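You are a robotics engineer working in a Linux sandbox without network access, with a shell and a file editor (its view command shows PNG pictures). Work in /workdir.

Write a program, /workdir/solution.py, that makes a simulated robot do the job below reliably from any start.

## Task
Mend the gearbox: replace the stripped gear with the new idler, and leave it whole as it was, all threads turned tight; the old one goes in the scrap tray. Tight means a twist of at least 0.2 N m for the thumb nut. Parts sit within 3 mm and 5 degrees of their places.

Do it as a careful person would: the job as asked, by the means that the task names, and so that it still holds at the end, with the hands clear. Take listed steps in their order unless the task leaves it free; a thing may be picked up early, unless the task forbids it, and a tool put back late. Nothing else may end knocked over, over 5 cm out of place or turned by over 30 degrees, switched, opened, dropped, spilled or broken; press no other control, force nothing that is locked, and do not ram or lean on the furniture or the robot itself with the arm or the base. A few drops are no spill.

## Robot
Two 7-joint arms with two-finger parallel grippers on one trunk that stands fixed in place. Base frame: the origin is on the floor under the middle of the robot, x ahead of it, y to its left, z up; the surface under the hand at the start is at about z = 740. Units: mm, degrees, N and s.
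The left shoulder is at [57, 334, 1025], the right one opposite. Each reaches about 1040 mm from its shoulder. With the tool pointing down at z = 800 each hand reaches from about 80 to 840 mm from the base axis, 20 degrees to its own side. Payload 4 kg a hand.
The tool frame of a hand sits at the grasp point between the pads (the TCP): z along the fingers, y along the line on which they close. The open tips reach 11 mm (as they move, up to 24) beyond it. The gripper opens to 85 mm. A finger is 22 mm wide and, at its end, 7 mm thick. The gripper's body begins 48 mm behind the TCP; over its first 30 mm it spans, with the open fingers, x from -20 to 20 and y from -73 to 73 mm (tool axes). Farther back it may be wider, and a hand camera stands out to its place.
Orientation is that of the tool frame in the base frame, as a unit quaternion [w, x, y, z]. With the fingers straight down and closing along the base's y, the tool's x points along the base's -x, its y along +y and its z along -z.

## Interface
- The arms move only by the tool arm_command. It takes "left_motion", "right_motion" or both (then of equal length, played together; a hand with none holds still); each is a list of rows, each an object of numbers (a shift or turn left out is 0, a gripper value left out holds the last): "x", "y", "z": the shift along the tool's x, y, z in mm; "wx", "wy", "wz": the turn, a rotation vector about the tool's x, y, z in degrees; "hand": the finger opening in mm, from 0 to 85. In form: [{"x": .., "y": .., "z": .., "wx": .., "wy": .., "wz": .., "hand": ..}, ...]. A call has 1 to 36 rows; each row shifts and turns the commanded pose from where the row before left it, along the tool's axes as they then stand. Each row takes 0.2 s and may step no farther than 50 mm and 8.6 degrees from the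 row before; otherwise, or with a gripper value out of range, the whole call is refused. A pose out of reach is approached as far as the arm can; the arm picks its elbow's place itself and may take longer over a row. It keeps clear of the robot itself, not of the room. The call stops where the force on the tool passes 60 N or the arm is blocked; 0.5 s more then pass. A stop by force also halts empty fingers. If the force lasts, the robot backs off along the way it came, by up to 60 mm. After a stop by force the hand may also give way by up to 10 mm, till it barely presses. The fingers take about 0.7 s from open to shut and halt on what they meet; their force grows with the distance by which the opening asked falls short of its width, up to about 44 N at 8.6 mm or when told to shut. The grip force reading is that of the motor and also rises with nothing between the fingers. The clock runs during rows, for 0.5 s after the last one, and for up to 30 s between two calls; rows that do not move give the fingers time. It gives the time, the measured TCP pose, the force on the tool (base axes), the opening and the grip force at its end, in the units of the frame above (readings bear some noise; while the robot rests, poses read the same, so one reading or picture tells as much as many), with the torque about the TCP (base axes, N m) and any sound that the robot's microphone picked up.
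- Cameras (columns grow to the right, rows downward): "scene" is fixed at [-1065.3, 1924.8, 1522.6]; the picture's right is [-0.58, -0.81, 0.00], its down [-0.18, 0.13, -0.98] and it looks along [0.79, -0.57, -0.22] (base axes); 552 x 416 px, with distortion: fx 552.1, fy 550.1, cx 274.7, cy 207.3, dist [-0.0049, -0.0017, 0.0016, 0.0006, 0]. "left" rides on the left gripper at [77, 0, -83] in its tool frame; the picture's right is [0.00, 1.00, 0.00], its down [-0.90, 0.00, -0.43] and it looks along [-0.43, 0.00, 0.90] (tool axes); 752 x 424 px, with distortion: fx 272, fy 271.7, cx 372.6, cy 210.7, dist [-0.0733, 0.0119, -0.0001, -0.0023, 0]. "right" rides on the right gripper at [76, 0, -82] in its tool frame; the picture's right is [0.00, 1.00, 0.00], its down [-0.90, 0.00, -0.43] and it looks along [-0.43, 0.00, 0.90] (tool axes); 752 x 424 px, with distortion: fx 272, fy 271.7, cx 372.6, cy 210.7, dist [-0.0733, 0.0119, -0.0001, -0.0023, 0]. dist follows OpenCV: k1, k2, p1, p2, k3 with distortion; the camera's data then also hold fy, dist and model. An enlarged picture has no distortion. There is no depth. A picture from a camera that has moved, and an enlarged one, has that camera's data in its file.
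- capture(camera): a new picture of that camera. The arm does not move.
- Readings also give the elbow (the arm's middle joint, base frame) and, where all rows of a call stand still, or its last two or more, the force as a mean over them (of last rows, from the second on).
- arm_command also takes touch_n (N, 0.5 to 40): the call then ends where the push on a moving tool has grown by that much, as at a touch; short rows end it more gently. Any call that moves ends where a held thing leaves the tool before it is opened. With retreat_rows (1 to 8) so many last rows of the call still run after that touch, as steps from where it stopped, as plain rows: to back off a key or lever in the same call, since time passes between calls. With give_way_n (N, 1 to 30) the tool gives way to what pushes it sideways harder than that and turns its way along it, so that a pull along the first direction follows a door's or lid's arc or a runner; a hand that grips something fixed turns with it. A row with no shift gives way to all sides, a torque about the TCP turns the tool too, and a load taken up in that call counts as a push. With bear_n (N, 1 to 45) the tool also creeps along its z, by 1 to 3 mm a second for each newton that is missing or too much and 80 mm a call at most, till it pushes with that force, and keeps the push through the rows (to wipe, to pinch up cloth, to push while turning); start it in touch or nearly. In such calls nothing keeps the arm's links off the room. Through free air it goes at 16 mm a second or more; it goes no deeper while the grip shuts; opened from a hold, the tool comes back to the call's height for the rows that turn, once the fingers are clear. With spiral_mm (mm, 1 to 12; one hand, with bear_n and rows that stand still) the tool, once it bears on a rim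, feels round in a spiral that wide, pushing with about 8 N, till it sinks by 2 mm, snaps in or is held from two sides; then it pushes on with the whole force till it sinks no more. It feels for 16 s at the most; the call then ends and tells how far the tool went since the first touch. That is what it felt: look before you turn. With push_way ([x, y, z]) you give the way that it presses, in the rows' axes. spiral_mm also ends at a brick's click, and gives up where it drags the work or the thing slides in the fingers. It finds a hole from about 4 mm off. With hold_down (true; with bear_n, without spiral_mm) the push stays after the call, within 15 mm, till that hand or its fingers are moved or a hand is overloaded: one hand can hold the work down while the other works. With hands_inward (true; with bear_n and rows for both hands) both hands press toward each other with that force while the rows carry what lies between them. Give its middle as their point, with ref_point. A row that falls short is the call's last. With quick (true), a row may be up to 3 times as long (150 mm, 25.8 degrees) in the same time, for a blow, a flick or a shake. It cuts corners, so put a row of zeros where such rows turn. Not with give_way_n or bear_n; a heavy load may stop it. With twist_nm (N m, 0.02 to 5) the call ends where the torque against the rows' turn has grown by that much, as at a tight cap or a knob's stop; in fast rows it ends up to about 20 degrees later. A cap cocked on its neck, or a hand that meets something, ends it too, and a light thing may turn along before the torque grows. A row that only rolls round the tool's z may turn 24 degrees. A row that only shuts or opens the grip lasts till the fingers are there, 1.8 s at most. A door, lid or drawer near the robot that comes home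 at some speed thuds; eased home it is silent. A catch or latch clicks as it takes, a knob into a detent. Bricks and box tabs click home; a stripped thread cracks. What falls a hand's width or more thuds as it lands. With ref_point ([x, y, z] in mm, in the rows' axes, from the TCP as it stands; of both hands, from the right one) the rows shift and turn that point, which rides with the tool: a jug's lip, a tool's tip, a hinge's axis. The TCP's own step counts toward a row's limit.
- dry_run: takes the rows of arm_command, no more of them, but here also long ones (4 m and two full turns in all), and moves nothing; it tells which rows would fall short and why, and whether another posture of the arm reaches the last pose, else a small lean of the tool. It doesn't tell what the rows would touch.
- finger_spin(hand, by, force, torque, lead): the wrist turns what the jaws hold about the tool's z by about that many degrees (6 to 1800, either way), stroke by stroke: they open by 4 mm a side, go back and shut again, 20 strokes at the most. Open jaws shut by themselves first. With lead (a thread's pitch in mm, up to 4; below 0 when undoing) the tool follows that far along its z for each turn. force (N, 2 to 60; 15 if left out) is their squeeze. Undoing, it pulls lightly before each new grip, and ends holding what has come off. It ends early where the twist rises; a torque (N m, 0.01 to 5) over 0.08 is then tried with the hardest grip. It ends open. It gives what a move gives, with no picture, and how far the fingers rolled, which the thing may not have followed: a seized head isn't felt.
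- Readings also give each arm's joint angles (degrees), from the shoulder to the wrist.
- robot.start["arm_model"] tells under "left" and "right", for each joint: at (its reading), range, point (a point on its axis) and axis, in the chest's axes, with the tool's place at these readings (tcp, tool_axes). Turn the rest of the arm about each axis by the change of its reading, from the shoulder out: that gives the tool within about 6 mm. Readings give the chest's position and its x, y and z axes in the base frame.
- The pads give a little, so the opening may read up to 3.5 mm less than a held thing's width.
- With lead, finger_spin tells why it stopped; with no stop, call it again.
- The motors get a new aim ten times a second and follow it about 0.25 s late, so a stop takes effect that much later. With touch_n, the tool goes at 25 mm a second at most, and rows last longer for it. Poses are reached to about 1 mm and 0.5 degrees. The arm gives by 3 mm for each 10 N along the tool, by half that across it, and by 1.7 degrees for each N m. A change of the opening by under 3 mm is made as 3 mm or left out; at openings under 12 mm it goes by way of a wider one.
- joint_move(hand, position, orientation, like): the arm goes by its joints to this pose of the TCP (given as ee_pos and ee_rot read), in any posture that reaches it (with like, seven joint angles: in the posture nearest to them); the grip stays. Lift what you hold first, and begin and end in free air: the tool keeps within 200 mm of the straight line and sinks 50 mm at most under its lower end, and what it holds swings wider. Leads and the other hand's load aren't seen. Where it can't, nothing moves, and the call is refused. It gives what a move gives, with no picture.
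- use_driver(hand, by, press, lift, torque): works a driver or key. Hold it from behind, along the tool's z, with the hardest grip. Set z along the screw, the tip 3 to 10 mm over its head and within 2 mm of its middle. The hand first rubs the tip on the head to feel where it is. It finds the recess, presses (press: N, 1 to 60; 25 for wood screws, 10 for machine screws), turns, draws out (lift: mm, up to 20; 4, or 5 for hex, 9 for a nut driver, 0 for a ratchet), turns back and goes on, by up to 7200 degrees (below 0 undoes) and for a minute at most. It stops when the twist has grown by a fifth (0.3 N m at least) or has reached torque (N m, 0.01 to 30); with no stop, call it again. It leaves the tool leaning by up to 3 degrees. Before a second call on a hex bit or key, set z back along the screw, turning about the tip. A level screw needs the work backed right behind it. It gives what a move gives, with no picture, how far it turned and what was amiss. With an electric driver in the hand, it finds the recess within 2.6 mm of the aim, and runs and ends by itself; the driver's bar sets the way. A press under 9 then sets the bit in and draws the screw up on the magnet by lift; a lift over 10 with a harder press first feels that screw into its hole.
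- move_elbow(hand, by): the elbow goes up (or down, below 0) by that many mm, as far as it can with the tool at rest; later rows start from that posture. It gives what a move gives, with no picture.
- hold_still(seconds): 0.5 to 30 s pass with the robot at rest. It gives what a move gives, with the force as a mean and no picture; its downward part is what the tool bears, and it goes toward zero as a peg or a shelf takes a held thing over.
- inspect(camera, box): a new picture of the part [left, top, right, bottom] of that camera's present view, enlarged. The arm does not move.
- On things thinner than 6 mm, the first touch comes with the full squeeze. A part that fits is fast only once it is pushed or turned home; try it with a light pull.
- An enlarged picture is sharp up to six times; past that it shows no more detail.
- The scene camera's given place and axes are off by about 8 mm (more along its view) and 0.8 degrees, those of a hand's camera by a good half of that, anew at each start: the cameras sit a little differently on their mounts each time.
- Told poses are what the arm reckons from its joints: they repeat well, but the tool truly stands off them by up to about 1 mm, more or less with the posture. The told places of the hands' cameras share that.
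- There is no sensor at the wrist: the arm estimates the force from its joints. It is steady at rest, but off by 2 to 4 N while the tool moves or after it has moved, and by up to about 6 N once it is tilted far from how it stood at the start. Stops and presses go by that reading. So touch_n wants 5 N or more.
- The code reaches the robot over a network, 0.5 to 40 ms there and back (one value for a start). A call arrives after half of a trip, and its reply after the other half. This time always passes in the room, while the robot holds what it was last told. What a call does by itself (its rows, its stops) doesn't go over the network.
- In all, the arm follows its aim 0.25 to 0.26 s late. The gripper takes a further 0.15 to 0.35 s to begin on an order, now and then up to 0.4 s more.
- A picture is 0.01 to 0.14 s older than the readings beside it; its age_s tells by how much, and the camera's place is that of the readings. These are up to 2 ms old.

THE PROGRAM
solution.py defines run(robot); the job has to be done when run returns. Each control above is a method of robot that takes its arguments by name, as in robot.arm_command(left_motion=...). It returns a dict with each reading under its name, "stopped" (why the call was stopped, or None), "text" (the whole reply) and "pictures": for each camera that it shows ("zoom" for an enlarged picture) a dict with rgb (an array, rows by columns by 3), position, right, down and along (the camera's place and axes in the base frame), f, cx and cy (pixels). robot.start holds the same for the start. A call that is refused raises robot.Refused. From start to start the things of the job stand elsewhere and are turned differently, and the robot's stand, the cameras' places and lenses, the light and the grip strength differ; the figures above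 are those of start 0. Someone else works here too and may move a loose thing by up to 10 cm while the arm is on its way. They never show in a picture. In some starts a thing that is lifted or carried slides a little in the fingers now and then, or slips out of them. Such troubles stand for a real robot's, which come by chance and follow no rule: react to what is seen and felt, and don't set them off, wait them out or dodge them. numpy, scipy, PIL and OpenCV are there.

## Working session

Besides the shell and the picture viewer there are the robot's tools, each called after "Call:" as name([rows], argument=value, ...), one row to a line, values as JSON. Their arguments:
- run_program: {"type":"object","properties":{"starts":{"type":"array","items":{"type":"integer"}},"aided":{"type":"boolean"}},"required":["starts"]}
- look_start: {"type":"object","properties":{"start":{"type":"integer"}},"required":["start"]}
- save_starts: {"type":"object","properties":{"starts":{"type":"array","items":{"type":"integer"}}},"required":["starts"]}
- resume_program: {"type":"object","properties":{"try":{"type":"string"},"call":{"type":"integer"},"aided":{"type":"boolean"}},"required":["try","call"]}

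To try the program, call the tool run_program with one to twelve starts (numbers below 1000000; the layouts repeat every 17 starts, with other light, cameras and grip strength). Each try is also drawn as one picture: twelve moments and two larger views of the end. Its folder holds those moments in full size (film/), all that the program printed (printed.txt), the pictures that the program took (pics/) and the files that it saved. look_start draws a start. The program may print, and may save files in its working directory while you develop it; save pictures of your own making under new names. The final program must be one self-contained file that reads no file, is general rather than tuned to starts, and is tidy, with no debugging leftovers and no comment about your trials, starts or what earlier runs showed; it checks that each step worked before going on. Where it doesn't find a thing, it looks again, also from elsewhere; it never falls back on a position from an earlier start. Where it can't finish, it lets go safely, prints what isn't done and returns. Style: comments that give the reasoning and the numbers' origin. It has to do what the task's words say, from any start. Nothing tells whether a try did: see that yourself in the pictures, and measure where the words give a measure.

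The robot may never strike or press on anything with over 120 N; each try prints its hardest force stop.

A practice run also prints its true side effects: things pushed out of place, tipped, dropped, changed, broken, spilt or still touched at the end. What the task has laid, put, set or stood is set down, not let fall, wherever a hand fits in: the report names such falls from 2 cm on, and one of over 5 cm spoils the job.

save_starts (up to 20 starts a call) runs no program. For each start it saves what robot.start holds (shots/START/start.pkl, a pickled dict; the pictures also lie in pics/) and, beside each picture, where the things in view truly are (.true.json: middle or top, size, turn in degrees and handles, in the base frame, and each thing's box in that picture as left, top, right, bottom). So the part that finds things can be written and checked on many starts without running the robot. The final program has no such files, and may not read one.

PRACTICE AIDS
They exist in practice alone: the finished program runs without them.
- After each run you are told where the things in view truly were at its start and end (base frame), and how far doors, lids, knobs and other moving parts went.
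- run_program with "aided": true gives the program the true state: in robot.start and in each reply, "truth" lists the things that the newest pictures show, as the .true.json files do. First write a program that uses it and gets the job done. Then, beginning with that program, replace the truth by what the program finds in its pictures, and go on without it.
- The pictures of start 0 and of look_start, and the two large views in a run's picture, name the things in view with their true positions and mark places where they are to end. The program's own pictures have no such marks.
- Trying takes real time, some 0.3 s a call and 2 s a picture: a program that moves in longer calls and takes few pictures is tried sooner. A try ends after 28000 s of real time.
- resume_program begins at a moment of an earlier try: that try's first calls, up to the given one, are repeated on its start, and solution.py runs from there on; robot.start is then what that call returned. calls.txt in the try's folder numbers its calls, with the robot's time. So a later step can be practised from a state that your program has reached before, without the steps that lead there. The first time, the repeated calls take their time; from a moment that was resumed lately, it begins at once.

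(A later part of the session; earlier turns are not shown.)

```bash
cd /workdir && cat src/40_map.py src/50_work.py
```

```text
# ---------------------------------------------------------------------------- the bench
Footprint = namedtuple("Footprint", "middle yaw half height")


class BenchMap:
    """How high things stand on the bench, on the safe side: whatever no picture has shown
    to be bare bench counts as occupied."""

    CELL = 4.0
    CORNER = np.array([60.0, -800.0])
    LEVEL = 10.0
    UNKNOWN_HEIGHT = 85.0       # the tallest tools on such a bench
    LOOSE_HEIGHT = 25.0         # any part may be moved anywhere, so carry over at least this
    TENT_HEIGHT = 270.0         # leaflets stand as tents
    TENT_SLOPE = 6.0            # twice as steep as their sides, since their ends are upright

    def __init__(self):
        self.x, self.y = np.mgrid[self.CORNER[0]:1150:self.CELL, self.CORNER[1]:800:self.CELL]
        self.points = np.stack([self.x, self.y, np.full_like(self.x, BENCH_Z)], -1)
        self.things = {}        # footprints of what has been recognised or put down
        self.survey([], {})

    def disc(self, radius):
        return cv2.getStructuringElement(cv2.MORPH_ELLIPSE, (2 * int(round(radius / self.CELL)) + 1,) * 2)

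    def covered(self, print_, margin=0.0):
        dx, dy = self.x - print_.middle[0], self.y - print_.middle[1]
        c, s, _ = heading(print_.yaw)
        return ((np.abs(dx * c + dy * s) < print_.half[0] + margin)
                & (np.abs(dy * c - dx * s) < print_.half[1] + margin))

    def survey(self, views, things):
        bare, white = np.zeros(self.x.shape, bool), np.zeros(self.x.shape, bool)
        for view in views:
            bare |= view.sample(view.colours()["bench"].astype(np.float32), self.points) > 0.9
            white |= view.sample(view.colours()["white"].astype(np.float32), self.points) > 0.5
        # Stray greenish specks are not bench; what lies outside the bench's outline is floor.
        bare = cv2.morphologyEx(bare.astype(np.uint8), cv2.MORPH_OPEN, self.disc(4)) > 0
        broad = cv2.morphologyEx(bare.astype(np.uint8), cv2.MORPH_OPEN, self.disc(24))
        self.top = np.zeros(bare.shape, np.uint8)
        if broad.any():
            cv2.fillConvexPoly(self.top, cv2.convexHull(cv2.findNonZero(broad)), 1)
        self.bare = bare & (self.top > 0)
        # A known thing hides some bench behind it, which needn't count as a tall unknown.
        known = np.zeros(bare.shape, bool)
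        for print_ in things.values():
            known |= self.covered(print_, 25.0)
        hidden = ~bare & ~known
        paper = cv2.morphologyEx((white & hidden & (self.top > 0)).astype(np.uint8), cv2.MORPH_CLOSE, self.disc(30)) & hidden
        paper = cv2.dilate(cv2.morphologyEx(paper, cv2.MORPH_OPEN, self.disc(32)), self.disc(16)) & hidden
        self.paper = paper > 0
        inside = ndimage.distance_transform_edt(paper) * self.CELL
        unknown = hidden & (paper == 0) & (cv2.erode(self.top, self.disc(12)) > 0)
        bulky = cv2.morphologyEx(unknown.astype(np.uint8), cv2.MORPH_CLOSE, self.disc(8))
        bulky = cv2.morphologyEx(bulky, cv2.MORPH_OPEN, self.disc(8)) > 0
        self.ground = np.maximum(np.minimum(self.TENT_SLOPE * inside, self.TENT_HEIGHT),
                                 bulky * self.UNKNOWN_HEIGHT)
        self.things = dict(things)
        self.refresh()

    def note(self, name, print_):
        """Enter where a thing is now; None when it has left the bench."""
        self.things.pop(name, None)
        if print_ is not None:
            self.things[name] = print_
        self.refresh()

    def refresh(self):
        height = self.ground.copy()
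        for print_ in self.things.values():
            height = np.maximum(height, self.covered(print_) * print_.height)
        self.skyline = np.maximum(cv2.dilate(height.astype(np.float32), self.disc(12)), self.LOOSE_HEIGHT)
        # For each level, the distance to the nearest thing that stands higher.
        self.room = np.array([
            cv2.distanceTransform((height <= level).astype(np.uint8), cv2.DIST_L2, 5).clip(0, 100) * self.CELL
            for level in np.arange(0, self.TENT_HEIGHT + 1, self.LEVEL)])

    def cells(self, points):
        index = np.round((points[..., :2] - self.CORNER) / self.CELL).astype(int)
        return tuple(np.moveaxis(np.clip(index, 0, np.array(self.x.shape) - 1), -1, 0))

    def is_low(self, place):
        """Neither a leaflet nor a known thing is at this place."""
        cell = self.cells(place)
        return not self.paper[cell] and not any(self.covered(p)[cell] for p in self.things.values())

    def clearance(self, points):
        """The least sideways distance from these points to anything as high as they are."""
        levels = np.clip((points[:, 2] - BENCH_Z) // self.LEVEL, 0, len(self.room) - 1).astype(int)
        return float(self.room[(levels,) + self.cells(points)].min())

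    def lift_needed(self, points):
        """How far these points must rise to pass 10 mm over everything."""
        return float(np.max(BENCH_Z + self.skyline[self.cells(points)] + 10.0 - points[:, 2]))

    def free_places(self, half, yaws, near):
        """Places (with their yaws) where a rectangle has bare bench all round, nearest first."""
        free = self.bare & (cv2.erode(self.top, self.disc(16)) > 0)
        for print_ in self.things.values():
            free &= ~self.covered(print_, 6.0)
        span = int(np.hypot(*half) / self.CELL) + 1
        dx, dy = np.mgrid[-span:span + 1, -span:span + 1] * self.CELL
        places = []
        for extra, yaw in yaws:
            c, s, _ = heading(yaw)
            shape = (np.abs(dx * c + dy * s) <= half[0]) & (np.abs(dy * c - dx * s) <= half[1])
            fits = cv2.erode(free.astype(np.uint8), shape.astype(np.uint8))[::3, ::3] > 0
            places += [(gap(p, near) + extra, p, yaw) for p in self.points[::3, ::3][fits]]
        places.sort(key=lambda entry: entry[0])
        return [(p, yaw) for _, p, yaw in places]


# ---------------------------------------------------------------------------- handling
class Part:
    """A loose part: where its top face was last, and its bearing (a tooth's, or the cover's length)."""

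    def __init__(self, kind, label, face, yaw=0.0):
        self.kind, self.label, self.face, self.yaw = kind, label, face, yaw

    def footprint(self):
        height = self.face[2] - BENCH_Z + 2
        if self.kind is COVER:
            return Footprint(self.face - SHAFT_AT * heading(self.yaw), self.yaw, COVER_HALF, height)
        return Footprint(self.face, 0.0, (self.kind.radius,) * 2, height)


# Where a part's top face is to be. yaw: the cover's bearing, None for round parts; leans: those
# the tool may have; roomy: the fingers are known to have room, whatever the map says.
Station = namedtuple("Station", "face yaw leans roomy")
ANY_LEAN = (0, 3, -3, 6, -6, 10, -10, 14, -14, 18, -18, 22, -22, 26, -26, 30, -30)
SMALL_LEAN = ANY_LEAN[:5]
HOVER = 42.0                    # from here the fingers pass over the gearbox and the camera sees under them
TRIES = 5


class Worker:
    """Finding, taking, carrying and setting down, with whichever hand suits."""

    def __init__(self, robot):
        readings = dict(robot.start)
        self.hands = [Hand(robot, readings, name) for name in ("left", "right")]
        self.views = [hand.first_view for hand in self.hands]
        self.map = BenchMap()
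        self.parts = []
        self.parked = set()

    # ---- moving about
    def park(self, hand):
        """High up and out to its own side, where the other arm has room."""
        if hand not in self.parked:
            place = np.array([330.0, 470.0 * hand.side, 1100.0])
            self.travel(hand, Pose(place, hand.yaw_at(place, 30.0), np.zeros(3)))
            self.parked.add(hand)

    def use(self, hand):
        for other in self.hands:
            if other is not hand:
                self.park(other)
        self.parked.discard(hand)

    def outline(self, hand, pose):
        """Points on the hand and on the underside of what it holds."""
        points = pose.to_world(HAND_OUTLINE)
        if hand.part is None:
            return points
        kind, yaw = hand.part.kind, pose.yaw + hand.grip.twist
        foot = pose.to_world(hand.grip.face) - kind.height * UP
        if kind is COVER:
            rim = [(along - SHAFT_AT) * heading(yaw) + across * heading(yaw + 90)
                   for along in np.linspace(-1, 1, 9) * COVER_HALF[0] for across in (-COVER_HALF[1], COVER_HALF[1])]
        else:
            rim = [kind.radius * heading(angle) for angle in range(0, 360, 45)]
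        return np.vstack([points, foot + np.array(rim)])

    def travel(self, hand, goal, opening=None):
        """Go to the goal, or as near above it as is safe, no higher on the way than need be."""
        start, step = hand.pose, 45.0 if hand.part is None else 25.0
        swept = abs(goal.yaw - start.yaw) + np.linalg.norm(goal.tilt - start.tilt)
        count = int(np.ceil(max(np.linalg.norm(goal.place - start.place) / (0.9 * step), swept / ROW_TURN, 1)))
        poses = [start.toward(goal, share) for share in np.linspace(0, 1, 3 * count + 1)]
        least = [pose.place[2] + self.map.lift_needed(self.outline(hand, pose)) for pose in poses]
        least = ndimage.maximum_filter1d(least, 7, mode="nearest")[::3]
        line = np.linspace(max(start.place[2], least[0]), max(goal.place[2], least[-1]), count + 1)
        path = [pose._replace(place=at_height(pose.place, z)) for pose, z in zip(poses[::3], np.maximum(line, least))]
        stopped = hand.move(path if path[0].place[2] > start.place[2] + 1 else path[1:], step, opening)
        off = np.linalg.norm(hand.pose.place - path[-1].place)
        dbg('travel', hand.name, path[-1].place, 'yaw %.0f' % goal.yaw, goal.tilt, 'top %.0f' % max(least), 'stretch %.0f' % hand.stretch(path[-1]), 'off %.1f' % off, stopped or '')  #DBG
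        if stopped or off > 10:
            raise Mishap(f"the {hand.name} arm didn't get where it was going ({stopped})")

    # ---- planning
    def strain(self, hand, pose, roomy=True, hover=HOVER):
        """How near a pose comes to the arm's limit and to other things; infinite if too near."""
        stretch = max(hand.stretch(pose), hand.stretch(pose.raised(hover)))
        if stretch > STRETCH_MOST:
            return np.inf
        points = HAND_OUTLINE[HAND_OUTLINE[:, 2] < -40] if roomy else HAND_OUTLINE
        room = self.map.clearance(pose.to_world(points))
        return np.inf if room < 6 else max(0.0, stretch - STRETCH_EASY) / 10 + max(0.0, 40 - room) / 4

    def best_pose(self, hand, grip, station, period=360.0):
        """The easiest pose at a station, and its cost. A round part allows any yaw; otherwise
        yaws a period apart do."""
        if station.yaw is None:
            yaws = hand.yaws(station.face)
        else:
            yaws = hand.yaws(station.face, period, station.yaw - grip.twist)
        best = (np.inf, None)
        for yaw in yaws:
            pose = grip.pose(station.face, yaw)
            # Other things being equal, the camera stays on the robot's side: the wrist turns least.
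            cost = self.strain(hand, pose, station.roomy) + abs(yaw - hand.yaw_at(station.face, 20)) / 250
            if cost < best[0]:
                best = (cost, pose)
        return best

    def plan(self, kind, stations, hands=None):
        """The hand and grip that serve all the stations best, with the pose at the first.
        The fingers close along the cover's length, so that it can't swing between them."""
        best = (np.inf, None)
        for hand in hands or self.hands:
            for lean in min((station.leans for station in stations), key=len):
                extra = 0.5 * abs(lean) + (1.0 if lean else 0.0) + (0.5 if hand in self.parked else 0.0)
                for twist in (90.0, -90.0) if kind is COVER else (0.0,):
                    if extra < best[0]:
                        grip = planned_grip(kind, lean)._replace(twist=twist)
                        options = [self.best_pose(hand, grip, station) for station in stations]
                        cost = extra + sum(option[0] for option in options)
                        if cost < best[0]:
                            best = (cost, (hand, grip, options[0][1]))
        return best[1]

    def station_of(self, part):
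        raised = part.face[2] > BENCH_Z + part.kind.height + 12
        return Station(part.face, part.yaw if part.kind is COVER else None, ANY_LEAN, raised)

    def free_station(self, part, hand, grip, near, then=None):
        """The nearest bare place where this grip can set the part down, and from where some
        hand can take it on to the station then."""
        if part.kind is COVER:
            half = (COVER_HALF[0] + 10, COVER_HALF[1] + 14)
            yaws = [(abs(by), hand.box.yaw + by) for by in (0, 30, -30, 60, -60, 90, -90)]
        else:
            half, yaws = (part.kind.radius + 20,) * 2, [(0, 0.0)]
        # The robot's side is preferred: the part stays in reach there even if someone moves it.
        tried = []
        for middle, yaw in self.map.free_places(half, yaws, near - 40 * heading(bearing(near))):
            if any(gap(middle, other) < 20 and yaw == other_yaw for other, other_yaw in tried):
                continue
            tried.append((middle, yaw))
            face = at_height(middle, hand.bench + part.kind.height)
            if part.kind is COVER:
                station = Station(face + SHAFT_AT * heading(yaw), yaw, ANY_LEAN, False)
            else:
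                station = Station(face, None, ANY_LEAN, False)
            if (self.best_pose(hand, grip, station)[0] < (4 if len(tried) < 60 else np.inf)
                    and (then is None or self.plan(part.kind, [station, then]))):
                return station
            if len(tried) > 400:
                break
        raise Failed(f"there is no free place for the {part.label}")

    # ---- looking
    def viewpoint(self, hand, focus, roll, lean=0.0, height=130.0):
        """A pose from which the camera has the focus well clear of the fingers, or None."""
        inward = heading(bearing(hand.shoulder - focus))
        best = (np.inf, None)
        for ahead in (45, 20, -5, -30):
            for back in (0, 30, 60, 100, 150, 220):
                yaw = hand.yaw_at(focus, roll)
                place = at_height(focus, BENCH_Z + height) + ahead * heading(yaw) + back * inward
                pose = Pose(place, hand.yaw_at(place, roll), lean_tilt(lean))
                pose = pose.raised(max(0.0, self.map.lift_needed(pose.to_world(HAND_OUTLINE))))
                cost = (self.strain(hand, pose, False, 0.0) + (45 - ahead + back) / 15
                        + (pose.place[2] - place[2]) / 10)
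                if cost < best[0]:
                    best = (cost, pose)
        return best[1]

    def views_of(self, focus, rolls=(20, 200), height=190.0):
        """New pictures of a place, from opposite sides, by the nearer hand."""
        hand = min(self.hands, key=lambda h: gap(h.shoulder, focus) + (30 if h in self.parked else 0))
        self.use(hand)
        views = []
        for roll in rolls:
            pose = self.viewpoint(hand, focus, roll, 0.0, height)
            if pose is not None:
                self.travel(hand, pose, 85.0)
                views.append(hand.look())
        return views

    def candidates(self, part, views, reach):
        """Places near its last one where these views show something like the part."""
        looks = {NUT.name: [("brass", 12)], OLD_GEAR.name: [("beige", 24)], IDLER.name: [("white", 24)],
                 COVER.name: [("white", 10), ("brass", 6)]}[part.kind.name]
        x, y = np.mgrid[-reach:reach:2.5, -reach:reach:2.5]
        area = part.face + np.dstack([x, y, 0 * x])
        others = [other.face for other in self.parts if other is not part and other.kind is part.kind]
        found = []
        for colour, radius in looks:
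            for place, score in round_patches(views, colour, radius, BENCH_Z + 0.6 * part.kind.height, area):
                if self.map.top[self.map.cells(place)] and all(gap(place, other) > 15 for other in others):
                    found.append((gap(place, part.face) / (2.5 * reach) - score, place))
        found.sort(key=lambda entry: entry[0])
        dbg('candidates', part.label, [(round(-s, 2), p[:2].round()) for s, p in found[:5]])  #DBG
        return [at_height(place, self.hands[0].bench + part.kind.height) for _, place in found[:4]]

    def guesses(self, part):
        """Where to look for a part: where it was, then near there, then all over the bench."""
        last = part.face
        yield last
        for focus, height, reach in ((last, 190.0, 220.0), (self.hands[0].box.middle, 300.0, 600.0)):
            part.face = at_height(last, self.hands[0].bench + part.kind.height)
            views = self.views_of(focus, height=height)
            if views:
                yield from self.candidates(part, views, reach)

    def examine(self, hand, part):
        """Measure a part that stands near its last place, from above. False if it isn't there."""
        cover = part.kind is COVER
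        view = hand.zoom(part.face, 62.0 if cover else 42.0)
        face = find_face(view, part.kind.rings, part.face, 55.0 if cover else 16.0, 3, (0.0, 5.0))
        dbg('examine', part.label, face.centre, face.centre - part.face, 'q %.2f' % face.quality)  #DBG
        if face.quality < 0.45 or abs(face.centre[2] - part.face[2]) > 9:
            return False
        centre = face.centre
        if abs(centre[2] - part.face[2]) < 5:
            # It stands where it should, and that height is surer than the one from its size.
            centre = view.on_plane(view.project(centre), part.face[2])
        if cover:
            yaw = cover_bearing(view, centre, UP, part.yaw)
            if yaw is None:
                return False
            part.yaw = yaw
        elif part.kind is not NUT:
            yaw, clearness = tooth_phase(view, centre)
            dbg('   teeth %.2f clear %.2f' % (yaw, clearness))  #DBG
            if clearness < 0.15:
                return False
            part.yaw = yaw
        part.face = centre
        return True

    def check_grip(self, hand):
        """Measure how the part sits in the fingers now, since it may have slid."""
        part, pose = hand.part, hand.pose
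        guess = pose.to_world(hand.grip.face)
        view = hand.zoom(guess, 36.0 if part.kind is COVER else 30.0)
        upright = turn(pose.yaw * UP) @ turn(pose.tilt) @ turn(-hand.grip.tilt) @ UP
        face = find_face(view, part.kind.rings, guess, 9.0, 5, (0.0, -5.0, 4.0), upright)
        dbg('grip', part.label, (face.centre - guess) @ pose.axes, 'tilt %.1f' % slant(face.normal), 'q %.2f' % face.quality, 'w', hand.opening)  #DBG
        if face.quality < 0.45:
            return False
        if np.linalg.norm(tilt_onto(upright, face.normal)) < 3:
            # The shape tells the tilt to a degree or two only.
            face = fit_face(view, part.kind.rings, face.centre, upright, 3)
        to_level = turn(-pose.tilt) @ turn(-pose.yaw * UP)
        tilt = tilt_onto(to_level @ face.normal, UP)
        twist = hand.grip.twist
        if part.kind is not NUT:
            if part.kind is COVER:
                yaw = cover_bearing(view, face.centre, face.normal, pose.yaw + twist)
            else:
                yaw, clearness = tooth_phase(view, face.centre, face.normal)
                dbg('   teeth in hand %.2f (expected %.2f) clear %.2f' % (yaw, wrap(pose.yaw + twist, 15), clearness))  #DBG
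                yaw = yaw if clearness > 0.12 else None
            if yaw is not None:
                ex, ey = plane_axes(face.normal)
                mark = ex * np.cos(np.radians(yaw)) + ey * np.sin(np.radians(yaw))
                twist = bearing(turn(tilt) @ to_level @ mark)
        hand.grip = Grip((face.centre - pose.place) @ pose.axes, tilt, twist)
        return True

    # ---- taking and leaving
    def approach(self, part, goal, hands):
        """Find the part and hover over it with the hand and grip that suit it and its goal.
        Gives the hand, the grip, and whether they can also serve the goal."""
        self.map.note(part.label, None)
        for guess in self.guesses(part):
            part.face = guess
            for _ in range(3):
                here, last, last_yaw = self.station_of(part), part.face, part.yaw
                direct = self.plan(part.kind, [here, goal], hands) if goal else None
                plan = direct or self.plan(part.kind, [here])
                if plan is None:
                    break
                hand, grip, pose = plan
                self.use(hand)
                self.travel(hand, pose.raised(HOVER), 60.0)
                if not self.examine(hand, part):
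                    break
                if gap(part.face, last) < 8 and (part.kind is not COVER or abs(wrap(part.yaw - last_yaw)) < 8):
                    return hand, grip, direct is not None
        raise Failed(f"the {part.label} is nowhere to be found within reach")

    def close_on(self, hand, part, grip, yaw):
        """From above it, put the fingers round the part and shut them."""
        pose = grip.pose(part.face, yaw)
        stopped = hand.move([pose.raised(part.kind.depth + 14)], 15.0, part.kind.width + 14)
        touched = stopped or hand.feel(pose)
        if not touched or hand.pose.place[2] < pose.place[2] + 2:
            hand.set_opening(0)
            dbg('close', part.label, hand.pose.place - pose.place, 'w', hand.opening, 'force', hand.readings[hand.name + '_grasp_force'], touched)  #DBG
            # The pads give, so the opening may read up to 3.5 mm less than the width.
            if -3.5 < hand.opening - part.kind.width < 1.5:
                return
            hand.set_opening(part.kind.width + 20)
        hand.move([hand.pose.raised(HOVER)], 10.0)
        raise Mishap(f"the fingers missed the {part.label}")

    def take(self, part, goal=None, hands=None):
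        """Pick the part up with a hand that can bring it to the goal. If no one grip can, the
        part is first set down nearer."""
        for _ in range(3):
            hand, grip, direct = self.approach(part, goal, hands)
            yaw = hand.pose.yaw
            if part.kind is COVER:
                yaw += wrap(part.yaw - grip.twist - yaw)
            self.close_on(hand, part, grip, yaw)
            hand.part, hand.grip = part, grip._replace(twist=wrap(part.yaw - hand.pose.yaw))
            self.lift(hand)
            if direct or goal is None:
                return hand
            self.lay_aside(hand, goal)
        raise Failed(f"the {part.label} can't be brought within reach of its place")

    def lift(self, hand):
        """Slowly straight up, till the part is off any stud or shaft."""
        foot = hand.pose.to_world(hand.grip.face)[2] - hand.part.kind.height - hand.bench
        pin_top = STUD_TOP if hand.part.kind in (NUT, COVER) else SHAFT_TOP
        if hand.move([hand.pose.raised(pin_top + 5 - foot if foot > 15 else 8.0)], 4.0):
            raise Mishap(f"the {hand.part.label} jams")

    def release(self, hand):
        part, hand.part = hand.part, None
        pose = hand.pose
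        part.face, part.yaw = pose.to_world(hand.grip.face), pose.yaw + hand.grip.twist
        hand.set_opening(part.kind.width + 16)
        hand.move([hand.pose.raised(part.kind.depth + 12)], 8.0)

    def set_down(self, hand, station):
        """Lower the part till it stands. False, and still held, if it met something else first."""
        pose = self.best_pose(hand, hand.grip, station)[1]
        if pose is None:
            return False
        self.travel(hand, pose.raised(15))
        touched = hand.feel(pose.raised(-6))
        above = hand.pose.place[2] - pose.place[2]
        dbg('set down', hand.part.label, station.face, 'above %.1f' % above, touched)  #DBG
        # A part that has slid down in the fingers meets the bench a few mm early.
        if touched and above < 7:
            part = hand.part
            self.release(hand)
            part.face = at_height(part.face, station.face[2])
            return True
        hand.move([hand.pose.raised(15)], 8.0)
        return False

    def lay_aside(self, hand, then=None):
        """Put what the hand holds on a bare place of the bench."""
        part = hand.part
        self.map.note(part.label, None)
        near = hand.pose.place if then is None else then.face
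        for attempt in range(TRIES):
            station = self.free_station(part, hand, hand.grip, near, then)
            if self.set_down(hand, station):
                self.map.note(part.label, part.footprint())
                return
            self.map.note(f"something at {station.face.round()}", Footprint(station.face, 0.0, (30.0, 30.0), 30.0))
            self.check_grip(hand)
        raise Failed(f"the {part.label} couldn't be set down")
```

```bash
cd /workdir && cat src/60_job.py; cat dev/build.py dev/lib.py dev/log.sh dev/ed.py
```

```text
# ---------------------------------------------------------------------------- the job
class Job(Worker):
    HIGH = 1060.0               # the fingertips are above the leaflets from here on
    CLEAR_MATCH = 3.6           # a gearbox in plain view scores 4 to 5, other things under 3
    STROKE_MOST = 264.0         # eleven rows of rolling
    LOOSE_OPENING = NUT.width + 8
    SEATED = 3.0                # heights are good to 1.5 mm; a part that is caught stands 6 mm high or more

    def __init__(self, robot):
        super().__init__(robot)
        self.box = self.tray = self.cover = self.old_gear = self.idler = None
        self.nuts, self.seated = {}, {}
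        self.mesh_phase = 0.0

    def steps(self):
        first, second = STUD_AT
        return [
            ("find the gearbox and calibrate the cameras", self.survey),
            ("take the first thumb nut off", lambda: self.take_nut_off(first)),
            ("take the second thumb nut off", lambda: self.take_nut_off(second)),
            ("take the cover off", self.take_cover_off),
            ("put the stripped gear in the scrap tray", self.scrap_old_gear),
            ("fit the new idler", self.fit_idler),
            ("put the cover back", self.fit_cover),
            ("screw the first thumb nut tight", lambda: self.fit_nut(first)),
            ("screw the second thumb nut tight", lambda: self.fit_nut(second)),
            ("check the result and take the hands away", self.finish),
        ]

    # ---- getting to know the bench
    def survey(self):
        for hand in self.hands:
            if hand.pose.place[2] < self.HIGH:
                hand.move([hand.pose.raised(self.HIGH - hand.pose.place[2])], 30.0)
        self.find_gearbox()
        self.update_map()
        for hand in self.hands[::-1]:
            self.calibrate(hand)
        self.box = self.hands[0].box
        self.update_map()
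        self.list_parts()

    def find_gearbox(self):
        lookouts = [(hand, x, y, roll) for x, y, roll in ((450, 60, 60), (450, 380, 20), (560, 220, 200))
                    for hand in self.hands]
        while True:
            self.box, score = match_gearbox(self.views)
            dbg('gearbox', self.box, score)  #DBG
            if score > self.CLEAR_MATCH:
                return
            if not lookouts:
                raise Failed("no gearbox is to be seen")
            hand, x, y, roll = lookouts.pop(0)
            self.use(hand)
            place = np.array([x, y * hand.side, self.HIGH])
            self.travel(hand, Pose(place, hand.yaw_at(place, roll), np.zeros(3)))
            self.views.append(hand.look())

    def update_map(self):
        things = {"gearbox": Footprint(self.box.middle, self.box.yaw, BOX_HALF, GEAR_SEAT + 3),
                  "gearbox top": Footprint(self.box.middle, self.box.yaw, COVER_HALF, NUT_SEAT + NUT.height)}
        self.map.survey(self.views, things)
        tray, share = match_tray(self.views, self.map.points, self.map.top)
        dbg('tray', tray, share)  #DBG
        if share > 0.5:
            self.tray = things["tray"] = tray
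        for place, _ in round_patches(self.views, "white", 24, BENCH_Z + GEAR_FACE, self.map.points):
            if self.map.top[self.map.cells(place)] and self.map.is_low(place):
                things["idler"] = Footprint(place, 0.0, (IDLER.radius,) * 2, IDLER.height)
                break
        dbg('idler', things.get('idler'))  #DBG
        self.map.survey(self.views, things)
        dbg_map(self)  #DBG

    def calibrate(self, hand):
        """Look at the nuts and the knob from all sides. Rolling the wrist shows how the camera
        sits beside the tool's axis, leaning it how far the camera is behind the fingertips."""
        self.use(hand)
        along = min(STUD_AT, key=lambda a: gap(self.box.point(a), hand.shoulder))
        focus, box, sightings, views = self.box.point(0.5 * along), self.box, [], []
        overview = self.viewpoint(hand, focus, 10, 0.0, self.HIGH - BENCH_Z)
        if overview is not None:
            self.travel(hand, overview, 85.0)
            self.views.append(hand.look())
            self.update_map()
        for stances in (((10, 0), (100, -20), (100, 0), (190, 0), (280, -20), (280, 0)),
                        ((235, 0), (145, -15), (145, 0), (55, 0), (10, 20))):
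            for roll, lean in stances:
                pose = self.viewpoint(hand, focus, roll, lean)
                if pose is None:
                    continue
                self.travel(hand, pose, 85.0)
                views.append(hand.look())
                sightings += sight_marks(views[-1], box, 28.0 if len(views) < 4 else 12.0)
                if len(sightings) > 1:
                    box, _ = adjust(hand.eye, box, sightings)
            # Now that the places are known, find every face again, close to where it belongs.
            sightings = [s for view in views for s in sight_marks(view, box, 3.0)]
            if len(sightings) < 2:
                continue
            box, misses = adjust(hand.eye, box, sightings)
            good = [s for s, miss in zip(sightings, misses) if miss < 0.6]
            dbg('calibrated', hand.name, hand.eye.error, box, len(views), misses.round(1))  #DBG
            dbg_save('cal_' + hand.name, (views, box))  #DBG
            if len(good) >= 8 and len({id(s[0]) for s in good}) >= 4:
                hand.box, _ = adjust(hand.eye, box, good)
                self.box = hand.box
                self.views += views
                return
        raise Failed(f"the {hand.name} camera couldn't be calibrated on the gearbox")

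    def list_parts(self):
        box = self.box
        self.nuts = {along: Part(NUT, f"thumb nut {k + 1}", box.point(along, NUT_SEAT + NUT.height))
                     for k, along in enumerate(STUD_AT)}
        self.cover = Part(COVER, "cover", box.point(SHAFT_AT, COVER_SEAT + COVER.height), box.yaw)
        self.old_gear = Part(OLD_GEAR, "stripped gear", box.point(SHAFT_AT, GEAR_SEAT + OLD_GEAR.height))
        seen = self.map.things.get("idler")
        self.idler = Part(IDLER, "idler", at_height(seen.middle if seen else box.middle, box.middle[2] + IDLER.height))
        self.parts = [*self.nuts.values(), self.cover, self.old_gear, self.idler]
        # Nothing is taken apart before the new gear has been seen.
        if seen is None:
            self.approach(self.idler, None, None)
            self.map.note(self.idler.label, self.idler.footprint())
        # The cover needs the most room, so its place is booked before the nuts get theirs.
        plan = self.plan(COVER, [self.station_of(self.cover)])
        if plan is None:
            raise Failed("the cover is out of reach")
        station = self.free_station(self.cover, plan[0], plan[1], self.cover.face, self.cover_station(self.box))
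        self.map.note(self.cover.label, Part(COVER, "", station.face, station.yaw).footprint())

    def cover_station(self, box):
        return Station(box.point(SHAFT_AT, COVER_SEAT + COVER.height), box.yaw, SMALL_LEAN, True)

    # ---- threads
    def nut_hand(self, along):
        face = self.box.point(along)
        return min(self.hands, key=lambda hand: gap(face, hand.shoulder))

    def stroke_yaws(self, hand, face):
        """The widest range of yaw through which the hand can turn above a stud."""
        grip, yaws = planned_grip(NUT, 0), hand.yaws(face, 6.0)
        strains = np.array([self.strain(hand, grip.pose(face, yaw), hover=25.0) for yaw in yaws])
        if np.isfinite(strains.min()):
            for allowed in (4.0, 7.0, 20.0):
                runs, count = ndimage.label(strains < strains.min() + allowed)
                run = max((yaws[runs == k + 1] for k in range(count)), key=len)
                if run[-1] - run[0] >= (150 if allowed < 20 else 60):
                    spare = max(0.0, run[-1] - run[0] - self.STROKE_MOST) / 2
                    return run[0] + spare, run[-1] - spare
        raise Failed("the hand has no room to turn a thumb nut")

    def stand_over_nut(self, hand, along, rise, yaw):
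        """Put the open fingers round the nut, with the tool on the stud's axis."""
        pose = planned_grip(NUT, 0).pose(hand.box.point(along, NUT_SEAT + NUT.height + rise), yaw)
        now = hand.pose
        if gap(now.place, pose.place) > 5 or abs(now.yaw - yaw) > 10 or now.place[2] > pose.place[2] + 10:
            self.travel(hand, pose.raised(28), NUT.width + 14)
            hand.move([pose.raised(NUT.depth + 6)], 8.0)
            if hand.feel(pose) and hand.pose.place[2] > pose.place[2] + 3:
                raise Mishap("the fingers met something over the nut")
        hand.move([pose], 4.0)

    def nut_rise(self, hand, along):
        """How high the nut between the open fingers stands over its seat. Its size tells that,
        and so does its place in the picture, since it is on the stud's axis."""
        seat = hand.box.point(along, NUT_SEAT + NUT.height)
        guess = at_height(seat, hand.pose.to_world(planned_grip(NUT, 0).face)[2])
        view = hand.zoom(guess, 26.0)
        face = find_face(view, NUT.rings, guess, 4.0, 3, (0.0, 4.0, -4.0))
        if face.quality < 0.5 or gap(face.centre, seat) > 3:
            raise Mishap("the nut is not to be seen on its stud")
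        place = view.camera()[0]
        ray = face.centre - place
        on_axis = place[2] + ray[2] * (ray[:2] @ (seat - place)[:2]) / (ray[:2] @ ray[:2])
        dbg('nut rise %.2f' % ((on_axis + face.centre[2]) / 2 - seat[2]), 'by size', face.centre - seat, 'q %.2f' % face.quality)  #DBG
        return float((on_axis + face.centre[2]) / 2 - seat[2])

    def stroke(self, hand, yaw):
        """Shut on the nut and turn it till the tool has this yaw, following the thread."""
        stopped = hand.send([{"hand": 0.0}] + roll_rows(yaw - hand.pose.yaw, THREAD_PITCH))
        dbg('stroke', hand.pose.place, 'yaw %.0f' % hand.pose.yaw, 'w', hand.opening, hand.readings[hand.name + '_wrist_force'], hand.readings[hand.name + '_wrist_torque'][2], stopped or '')  #DBG
        if stopped or abs(hand.opening - NUT.width) > 3.5:
            raise Mishap(f"the nut wasn't turned ({stopped or 'it is not between the fingers'})")

    def wind_back(self, hand, yaw):
        stopped = hand.send([{"hand": self.LOOSE_OPENING}] + roll_rows(yaw - hand.pose.yaw))
        if stopped:
            raise Mishap(f"turning the open hand back was cut short ({stopped})")

    def comes_up(self, hand):
        """A light pull: 4 mm up is 13 N on the arm's springs. Tells whether the nut follows."""
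        before = hand.pose.place[2]
        hand.send([{"z": -2.0}] * 2 + [{}] * 2)
        dbg('pull %.1f' % (hand.pose.place[2] - before))  #DBG
        if hand.pose.place[2] - before > 2.2:
            return True
        hand.send([{"z": 2.0}] * 2)
        return False

    def is_on_stud(self, along):
        seat = self.box.point(along, NUT_SEAT + NUT.height)
        return gap(self.nuts[along].face, seat) < 4 and self.nuts[along].face[2] > seat[2] - 5

    def take_nut_off(self, along):
        nut, hand = self.nuts[along], self.nut_hand(along)
        if self.is_on_stud(along):
            self.unscrew(hand, along)
        else:
            hand = self.take(nut)
        self.lay_aside(hand, Station(hand.box.point(along, NUT_SEAT + NUT.height), None, (0,), True))

    def unscrew(self, hand, along):
        """Turn the nut up its thread, stroke by stroke, and end holding it."""
        nut, seat = self.nuts[along], hand.box.point(along, NUT_SEAT + NUT.height)
        low, high = self.stroke_yaws(hand, seat)
        self.use(hand)
        self.stand_over_nut(hand, along, 0.0, low)
        rise = self.nut_rise(hand, along)
        self.seated.setdefault(along, rise)
        rise -= self.seated[along]
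        while rise < THREAD_LENGTH + 2:
            self.stroke(hand, high)
            rise += THREAD_PITCH * (high - low) / 360
            if rise > THREAD_LENGTH and self.comes_up(hand):
                hand.part, hand.grip = nut, planned_grip(NUT, 0)
                self.lift(hand)
                return
            self.wind_back(hand, low)
            self.stand_over_nut(hand, along, min(rise, THREAD_LENGTH), low)
        raise Mishap(f"{nut.label} is still on its thread")

    def fit_nut(self, along):
        nut, hand = self.nuts[along], self.nut_hand(along)
        seat = hand.box.point(along, NUT_SEAT + NUT.height)
        low, high = self.stroke_yaws(hand, seat)
        if not self.is_on_stud(along):
            self.take(nut, Station(seat, None, (0,), True), [hand])
            self.start_thread(hand, along, low, high)
        self.tighten(hand, along, low, high)

    def start_thread(self, hand, along, low, high):
        """Lower the nut onto the stud and turn it about its own axis till a pull shows it fast."""
        nut, start = hand.part, hand.box.point(along, NUT_SEAT + NUT.height + THREAD_LENGTH)
        self.lower_onto(hand, start, lambda grip: high, STUD_TOP - NUT_SEAT - THREAD_LENGTH)
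        # 1.5 mm on the arm's springs is a push of 5 N, which keeps the threads in touch.
        face = hand.pose.to_world(hand.grip.face) - 1.5 * UP
        drop = THREAD_PITCH * (high - low) / 360
        stopped = hand.move([hand.grip.pose(face - share * drop * UP, high + share * (low - high))
                             for share in np.linspace(0, 1, int((high - low) / 8) + 1)], 2.0)
        hand.send([{"z": -1.5}])
        if stopped or self.comes_up(hand):
            self.lift(hand)
            raise Mishap(f"{nut.label} didn't take the thread")
        hand.part, nut.face = None, start - drop * UP
        self.wind_back(hand, high)

    def tighten(self, hand, along, low, high):
        """Turn the nut down till the fingers, with their whole force, slip on it. That takes
        0.3 to 0.5 N m, more than the 0.2 asked for and too little to harm the thread.
        The arm's torque estimate is too coarse to show this, so the camera does: the nut is as
        low as it was at first, and further turning doesn't lower it. Heights repeat to about
        0.15 mm, so they are compared over more than a millimetre of thread."""
        nut, seat = self.nuts[along], hand.box.point(along, NUT_SEAT + NUT.height)
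        drop = THREAD_PITCH * (high - low) / 360
        self.use(hand)
        self.stand_over_nut(hand, along, nut.face[2] - seat[2], high)
        rise = self.nut_rise(hand, along) - self.seated[along]
        for _ in range(TRIES):
            strokes = max(int(round(rise / drop)), int(np.ceil(1.1 / drop)))
            for done in range(1, strokes + 1):
                self.stroke(hand, low)
                self.wind_back(hand, high)
                self.stand_over_nut(hand, along, max(rise - done * drop, drop / 2), high)
            before, rise = rise, self.nut_rise(hand, along) - self.seated[along]
            nut.face = seat + max(rise, 0.0) * UP
            if before - rise < strokes * drop / 2 and before < 2:
                if rise > 1.2:
                    break
                hand.move([hand.pose.raised(NUT.depth + 14)], 8.0)
                return
        raise Failed(f"{nut.label} doesn't go down to its seat")

    # ---- fitting parts on pins
    def lower_onto(self, hand, seat, yaw_for, entry):
        """Lower the held part over its pins till its face is at the seat; entry is how far above
        the seat it meets them. The chamfers catch it from about 1.5 mm off. If it lands on the
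        pins, it is measured again and then tried a little to each side."""
        part = hand.part
        for shift in ((0, 0), (0, 0), (1.5, 0), (-1.5, 0), (0, 1.5), (0, -1.5)):
            self.travel(hand, hand.grip.pose(seat, yaw_for(hand.grip)).raised(entry + 12))
            if not self.check_grip(hand) or np.linalg.norm(hand.grip.tilt) > 12:
                break
            pose = hand.grip.pose(seat + [*shift, 0], yaw_for(hand.grip))
            # Two short legs: the second takes out what the joints' friction left of the first.
            hand.move([pose.raised(entry + 8)], 6.0)
            hand.move([pose.raised(entry + 4)], 4.0)
            for force in (TOUCH, NUDGE, NUDGE):
                off = hand.pose.place - pose.place  #DBG
                hand.feel(hand.pose._replace(place=at_height(hand.pose.place, pose.place[2] - 6)), force)
                above = hand.pose.place[2] - pose.place[2]
                dbg('lowered', part.label, force, 'above %.1f' % above, 'off before', off[:2], 'after', (hand.pose.place - pose.place)[:2], 'yaw off %.1f' % (hand.pose.yaw - pose.yaw))  #DBG
                if part.kind is IDLER and self.SEATED < above < entry - 10:
                    above = self.mesh(hand, seat, pose)
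                if above < self.SEATED:
                    return
            self.lift(hand)
        raise Mishap(f"the {part.label} doesn't go down to its seat")

    def mesh(self, hand, seat, pose):
        """The idler rests on the other gears' teeth: turn it to and fro under a light push till
        the teeth find their gaps. Gives how far it is still above the seat."""
        for by in (4, 8, -4, -8, 12, -12, 20, -20):
            height = hand.pose.place[2] - pose.place[2]
            hand.move([hand.grip.pose(seat, pose.yaw + by).raised(height - 1.0)], 2.0)
            hand.feel(hand.grip.pose(seat, pose.yaw + by).raised(-4))
            above = hand.pose.place[2] - pose.place[2]
            dbg('mesh', by, 'above %.1f' % above)  #DBG
            if above < self.SEATED:
                break
        return above

    def is_seated(self, hand, part, seat):
        """After letting go: the part's face is where it belongs."""
        part.face = seat
        view = hand.zoom(seat, 36.0)
        face = find_face(view, part.kind.rings, seat, 6.0, 3)
        dbg('seated?', part.label, face.centre - seat, 'q %.2f' % face.quality)  #DBG
        return face.quality > 0.4 and gap(face.centre, seat) < 2.5 and abs(face.centre[2] - seat[2]) < 3.5

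    # ---- cover and gears
    def take_cover_off(self):
        hand = self.take(self.cover)
        self.lay_aside(hand, self.cover_station(hand.box))

    def find_tray(self, views):
        """Bring the tray's place up to date. Tells whether it is still where it was thought to be.
        The fingers and what they hold may hide half of it."""
        last = self.tray
        tray, share = match_tray(views, self.map.points, self.map.top) if views else (None, 0.0)
        dbg('tray', tray, share)  #DBG
        if share > 0.35:
            self.tray = tray
            self.map.note("tray", tray)
        return share > 0.35 and last is not None and gap(tray.middle, last.middle) < 12

    def tray_station(self):
        face = at_height(self.tray.middle, self.box.middle[2] + TRAY_FLOOR + OLD_GEAR.height)
        return Station(face, None, ANY_LEAN[:9], True)

    def scrap_old_gear(self):
        gear = self.old_gear
        if self.tray is None:
            self.find_tray(self.views_of(self.box.middle, height=300.0))
            if self.tray is None:
                raise Failed("no scrap tray is to be seen")
        on_shaft = gear.face[2] > BENCH_Z + GEAR_SEAT + OLD_GEAR.height - 5
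        if on_shaft:
            # Its teeth show how the new gear's have to stand to mesh with both neighbours.
            self.approach(gear, self.tray_station(), None)
            self.mesh_phase = gear.yaw
        hand = self.take(gear, self.tray_station())
        for _ in range(TRIES):
            pose = self.best_pose(hand, hand.grip, self.tray_station())[1]
            if pose is None:
                break
            self.travel(hand, pose.raised(40))
            if self.find_tray([hand.look()]) and self.set_down(hand, self.tray_station()):
                return
        raise Mishap("the stripped gear couldn't be set down in the tray")

    def fit_idler(self):
        seat_for = lambda box: box.point(SHAFT_AT, GEAR_SEAT + IDLER.height)
        hand = self.take(self.idler, Station(seat_for(self.box), None, SMALL_LEAN, True))
        seat = seat_for(hand.box)
        station = Station(seat, self.mesh_phase, SMALL_LEAN, True)
        pose = self.best_pose(hand, hand.grip, station, 360 / TEETH)[1]
        if pose is None:
            raise Mishap("the idler's shaft is out of reach with this grip")
        self.lower_onto(hand, seat, lambda grip: pose.yaw + wrap(self.mesh_phase - grip.twist - pose.yaw, 360 / TEETH),
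                        SHAFT_TOP - GEAR_SEAT)
        self.release(hand)
        if not self.is_seated(hand, self.idler, seat):
            raise Mishap("the idler is not on its seat")

    def fit_cover(self):
        hand = self.take(self.cover, self.cover_station(self.box))
        station = self.cover_station(hand.box)
        pose = self.best_pose(hand, hand.grip, station)[1]
        if pose is None:
            raise Mishap("the cover's place is out of reach with this grip")
        self.lower_onto(hand, station.face, lambda grip: pose.yaw + wrap(station.yaw - grip.twist - pose.yaw),
                        STUD_TOP - COVER_SEAT)
        self.release(hand)
        if not self.is_seated(hand, self.cover, station.face):
            raise Mishap("the cover is not on its seat")

    def finish(self):
        for hand in self.hands:
            self.park(hand)

    # ---- running the steps
    def persist(self, step):
        """Do a step, and after a mishap free the hands and do it again."""
        for _ in range(TRIES):
            try:
                return step()
            except Mishap as mishap:
                print(f"Trying again: {mishap}.")
                dbg('MISHAP', mishap)  #DBG
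                self.free_hands()
        raise Failed("it went wrong too often")

    def free_hands(self):
        for hand in self.hands:
            if hand.part is not None:
                try:
                    self.lay_aside(hand)
                except Mishap as mishap:
                    print(f"While setting it down: {mishap}.")
            elif hand not in self.parked and hand.pose.place[2] < BENCH_Z + 110:
                hand.set_opening(max(hand.opening, 40.0))
                hand.move([hand.pose.raised(30)], 8.0)

    def give_up(self):
        """Leave nothing in the hands and nothing touched, as far as that can be done."""
        def let_go():
            for hand in self.hands:
                if hand.part is not None:
                    hand.feel(hand.pose.raised(-120))
                    self.release(hand)

        for action in (self.free_hands, let_go, *(lambda h=hand: self.park(h) for hand in self.hands)):
            try:
                action()
            except (Failed, Mishap, self.hands[0].robot.Refused) as trouble:
                print(f"While clearing up: {trouble}.")


def run(robot):
    job = Job(robot)
    steps = job.steps()
    for number, (name, step) in enumerate(steps):
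        try:
            dbg('=====', name)  #DBG
            job.persist(step)
        except (Failed, robot.Refused) as trouble:
            print(f"Stopped: {trouble}. Not done: " + "; ".join(name for name, _ in steps[number:]) + ".")
            job.give_up()
            return
    print("Done: the new idler is in, the gearbox is closed and tight, the stripped gear is in the tray.")
import glob,sys,re
s=''.join(open(f).read() for f in sorted(glob.glob('/workdir/src/*.py')))
if 'final' in sys.argv:
    s=''.join(l for l in s.splitlines(True) if not l.rstrip().endswith('#DBG'))
else:
    s+=open('/workdir/dev/debug_tail.py').read()
    if len(sys.argv)>1: s+=open(sys.argv[1]).read()
open('/workdir/solution.py','w').write(s)
compile(s,'solution.py','exec'); print(len(s.splitlines()),'lines')
import pickle,json,sys,glob,time
exec(''.join(open(f).read() for f in sorted(glob.glob('/workdir/src/*.py'))))
np.set_printoptions(suppress=True,precision=2,linewidth=200)
def dbg(*a): pass
def dbg_save(*a): pass
def dbg_map(*a): pass
def load(run):
    start,reps=pickle.load(open(f'/workdir/runs/{run}/replies.pkl','rb'))
    return start,reps
def picture(reps,n):
    (k,p),=reps[n-1][2]['pictures'].items()
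    return dict(p,rgb=cv2.imdecode(p['rgb'],1))
def eyes(run):
    out={}
    for h in ('left','right'):
        pics,err,tint,box=pickle.load(open(f'/workdir/runs/{run}/cal_{h}.pkl','rb'))
        e=Eye(); e.error=err; e.bench_tint=tint; out[h]=(e,Box(*box),[View(p,e) for p in pics])
    return out
def view_at(run,reps,n,E=None):
    E=E or eyes(run); return View(picture(reps,n),E[reps[n-1][1]['camera']][0])
def sheet(tiles,cols,out='/tmp/a.png'):
    tiles=list(tiles)
    while len(tiles)%cols: tiles.append(tiles[0]*0)
    cv2.imwrite(out,np.vstack([np.hstack(tiles[k:k+cols]) for k in range(0,len(tiles),cols)]))
#!/bin/bash
# usage: log.sh run [pattern to drop]
grep -v "pic call\|${2:-zzzz}" /workdir/runs/$1/log.txt | sed 's/array//g; s/Footprint//; s/np.float64//g; s/  */ /g' | cut -c1-${W:-170}
def sub(f,a,b):
    f='/workdir/src/'+f; s=open(f).read(); assert s.count(a)>=1,(f,a); open(f,'w').write(s.replace(a,b))
def between(f,a,z,b):
    f='/workdir/src/'+f; s=open(f).read(); i=s.index(a); j=s.index(z,i) if z else len(s); open(f,'w').write(s[:i]+b+s[j:])
```

```bash
cd /workdir && cat dev/debug_tail.py; ls runs | tail -30; dev/log.sh 013_start5 "stroke\|bush"
```

```text
# ======================================================================== development only
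import pickle, time, traceback
np.set_printoptions(suppress=True, precision=2, linewidth=220)
_T = {'t': 0.0}
_log = open('log.txt', 'w')
def dbg(*a):
    print('%4.0f' % _T['t'], *a, file=_log); _log.flush()
def dbg_save(name, obj):
    views, box = obj
    pickle.dump(([v.picture for v in views], views[0].eye.error, views[0].eye.bench_tint, tuple(box)), open(name + '.pkl', 'wb'))
def dbg_map(job):
    m = job.map
    h = m.ground.copy()
    im = np.zeros(h.shape + (3,), np.uint8)
    im[m.top > 0] = (60, 60, 60); im[m.bare] = (60, 140, 60)
    im[h > 0] = np.stack([h * 0 + 255, 255 - h * 0.9, h * 0.9], -1)[h > 0].astype(np.uint8)
    for p in m.things.values(): im[m.covered(p)] = im[m.covered(p)] // 2 + np.array([0, 0, 120], np.uint8)
    cv2.imwrite('map.png', cv2.resize(im[::-1, ::-1], None, fx=2, fy=2, interpolation=cv2.INTER_NEAREST))
_view_init = View.__init__
def _init(self, picture, eye):
    _view_init(self, picture, eye); self.picture = picture
View.__init__ = _init
class Spy:
    def __init__(s, robot):
        s._r = robot; s.start = robot.start; s.Refused = robot.Refused; s.replies = []; s.npic = 0
    def __getattr__(s, name):
        def call(**kw):
            r = getattr(s._r, name)(**kw)
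            _T['t'] = r.get('time', _T['t'])
            s.replies.append((name, kw, r))
            extra = [x for x in r['text'].split('\n') if not x.startswith(('left_', 'right_', 'chest', 'time', 'left joints', 'right joints'))]
            if name == 'arm_command':
                extra = [x for x in extra if 'changed by as much' not in x]
                if extra: dbg('   call', len(s.replies), extra)
            elif name in ('capture', 'inspect'):
                dbg('   pic call', len(s.replies), name)
            return r
        return call
_run = run
def run(robot):
    spy = Spy(robot)
    t0 = time.process_time()
    try:
        _run(spy)
    except Exception:
        print(traceback.format_exc()[-900:])
    print('time', _T['t'], 'calls', len(spy.replies), 'cpu %.0f' % (time.process_time() - t0))
    reps = []
    for name, kw, r in spy.replies:
        r = dict(r)
        if 'pictures' in r: r['pictures'] = {k: dict(v, rgb=cv2.imencode('.png', v['rgb'])[1]) for k, v in r['pictures'].items()}
        reps.append((name, kw, r))
    pickle.dump((dict(robot.start), reps), open('replies.pkl', 'wb'))
002_start0
003_start0
004_start0
005_start0
006_start0
006_start1
007_start0
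008_start0
009_start0
010_start0
011_start0
011_start10
011_start15
011_start16
011_start2
011_start8
012_start0
012_start16
012_start2
012_start8
013_start1
013_start10
013_start15
013_start3
013_start5
013_start7
013_start8
013_start9
 0 ===== find the gearbox and calibrate the cameras
 0 gearbox Box(middle=([623., -31., 740.]), yaw=88.0) 4.985044479370117
 0 tray (middle=([ 636., -256., 740.]), yaw=96, half=(55.0, 45.0), height=25.0) 1.0
 0 idler (middle=([648., 524., 750.]), yaw=0.0, half=(26.0, 26.0), height=22.5)
 4 travel left [ 330. 470. 1100.] yaw 56 [0. 0. 0.] top 799 stretch 490 off 0.5 
 6 travel right [ 610.58 -86.65 1060. ] yaw 14 [ 0. -0. 0.] top 848 stretch 697 off 0.5 
 6 tray (middle=([ 636., -260., 740.]), yaw=96, half=(55.0, 45.0), height=25.0) 1.0
 6 idler (middle=([716., -52., 750.]), yaw=0.0, half=(26.0, 26.0), height=22.5)
 8 travel right [665.04 -61.47 870. ] yaw 14 [0. 0. 0.] top 848 stretch 684 off 0.9 
 12 travel right [ 633.04 -116.48 870. ] yaw -79 [ 0. 20. 0.] top 850 stretch 621 off 1.1 
 14 travel right [ 633.04 -116.48 870. ] yaw -79 [0. 0. 0.] top 850 stretch 635 off 1.3 
 17 travel right [578.03 -84.48 870. ] yaw -164 [0. 0. 0.] top 848 stretch 598 off 0.5 
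 20 travel right [610.03 -29.47 870. ] yaw -251 [ 0. 20. 0.] top 850 stretch 672 off 0.9 
 22 travel right [610.03 -29.47 870. ] yaw -251 [0. 0. 0.] top 850 stretch 650 off 1.1 
 22 calibrated right [ 2.66 3.56 6.23 -0.38 -0.21 -0.11] Box(middle=([629.65, -35.14, 740.33]), yaw=90.36615046861009) 6 [0.1 0.3 0.2 0.4 0.5 0.3 0.3 0.3 0.5 0.3 0.5 0.2 
 29 travel right [ 330. -470. 1100.] yaw -56 [0. 0. 0.] top 848 stretch 490 off 0.9 
 32 travel left [ 584.91 41.27 1060. ] yaw -19 [ 0. -0. 0.] top 848 stretch 695 off 3.7 
 32 tray (middle=([ 640., -256., 740.]), yaw=90, half=(55.0, 45.0), height=25.0) 1.0
 32 idler (middle=([720., -48., 750.]), yaw=0.0, half=(26.0, 26.0), height=22.5)
 35 travel left [648.2 0.1 870. ] yaw -19 [0. 0. 0.] top 848 stretch 696 off 1.1 
 38 travel left [644.59 49.21 870. ] yaw 74 [ 0. 20. 0.] top 850 stretch 657 off 1.2 
 40 travel left [644.59 49.21 870. ] yaw 74 [0. 0. 0.] top 850 stretch 671 off 0.6 
 43 travel left [587.03 22.06 870. ] yaw 160 [0. 0. 0.] top 848 stretch 634 off 0.8 
 47 travel left [614.17 -35.5 870. ] yaw 246 [ 0. 20. 0.] top 850 stretch 708 off 1.0 
 48 travel left [614.17 -35.5 870. ] yaw 246 [0. 0. 0.] top 850 stretch 686 off 1.1 
 48 calibrated left [-3.27 2.76 -0.85 0.03 -0.03 -0.12] Box(middle=([629.78, -34.77, 739.91]), yaw=89.99656877805623) 6 [0.2 0.2 0.3 0.2 0.1 0.2 0.4 0.2 0.2 0.1 0.2 0.1 0
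 48 tray (middle=([ 640., -248., 740.]), yaw=90, half=(55.0, 45.0), height=25.0) 0.991608738899231
 48 idler (middle=([724., -48., 750.]), yaw=0.0, half=(26.0, 26.0), height=22.5)
 48 ===== take the first thumb nut off
 58 travel left [629.79 49.23 851.91] yaw -9 [0. 0. 0.] top 848 stretch 654 off 1.0 
 62 nut rise 1.07 by size [-0.12 0.23 1.16] q 0.99
 158 pull 4.0
 164 travel left [588. 136. 804.] yaw 90 [0. 0. 0.] top 853 stretch 574 off 0.7 
 168 set down thumb nut 1 [588. 136. 758.91] above -1.0 True
 170 ===== take the second thumb nut off
 174 travel left [ 330. 470. 1100.] yaw 56 [0. 0. 0.] top 799 stretch 490 off 2.0 
 180 travel right [ 630.19 -119.14 852.33] yaw -261 [0. 0. 0.] top 848 stretch 627 off 1.5 
 184 nut rise 0.83 by size [-0.72 -1.28 1.56] q 0.92
 281 pull 4.9
 284 call 100 ['stopped in row 9 (right hand): the held thing left the tool; the commanded pose is now the measured one']
 284 MISHAP the thumb nut slipped out of the fingers
 288 travel right [ 540.22 -188.2 811.33] yaw 0 [0. 0. 0.] top 799 stretch 514 off 1.1 
 288 examine thumb nut 2 [ 553.43 -204.16 764.33] [ 13.21 -15.96 5. ] q 0.00
 289 travel right [ 585.15 -190.72 930. ] yaw -5 [ 0. -0. 0.] top 809 stretch 588 off 0.8 
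 294 travel right [ 495.29 -185.68 930. ] yaw -181 [ 0. -0. 0.] top 809 stretch 510 off 0.9 
 294 candidates thumb nut 2 [(np.float32(0.84), ([ 613., -176.])), (np.float32(0.12), ([653., -48.]))]
 297 travel right [ 612.72 -175.7 810.91] yaw -90 [0. 0. 0.] top 804 stretch 586 off 0.7 
 297 examine thumb nut 2 [ 611.5 -173.48 756.98] [-1.22 2.22 -1.93] q 0.35
 300 travel right [ 621.21 -56.61 1040. ] yaw 6 [ 0. -0. 0.] top 848 stretch 707 off 1.2 
 306 travel right [ 585.18 -40.71 1040. ] yaw -171 [ 0. -0. 0.] top 848 stretch 686 off 1.1 
 306 candidates thumb nut 2 [(np.float32(0.88), ([ 610., -178.])), (np.float32(0.52), ([1035., 162.])), (np.float32(0.16), ([1003., 77.])), (np.float32(0.13), ([ 963., -1
 309 travel right [ 610.22 -178.2 810.91] yaw -75 [0. 0. 0.] top 848 stretch 583 off 1.6 
 309 examine thumb nut 2 [ 603.08 -175.42 764.24] [-7.14 2.78 5.33] q 0.31
 314 travel right [ 330. -470. 1100.] yaw -56 [0. 0. 0.] top 804 stretch 490 off 2.2 
```

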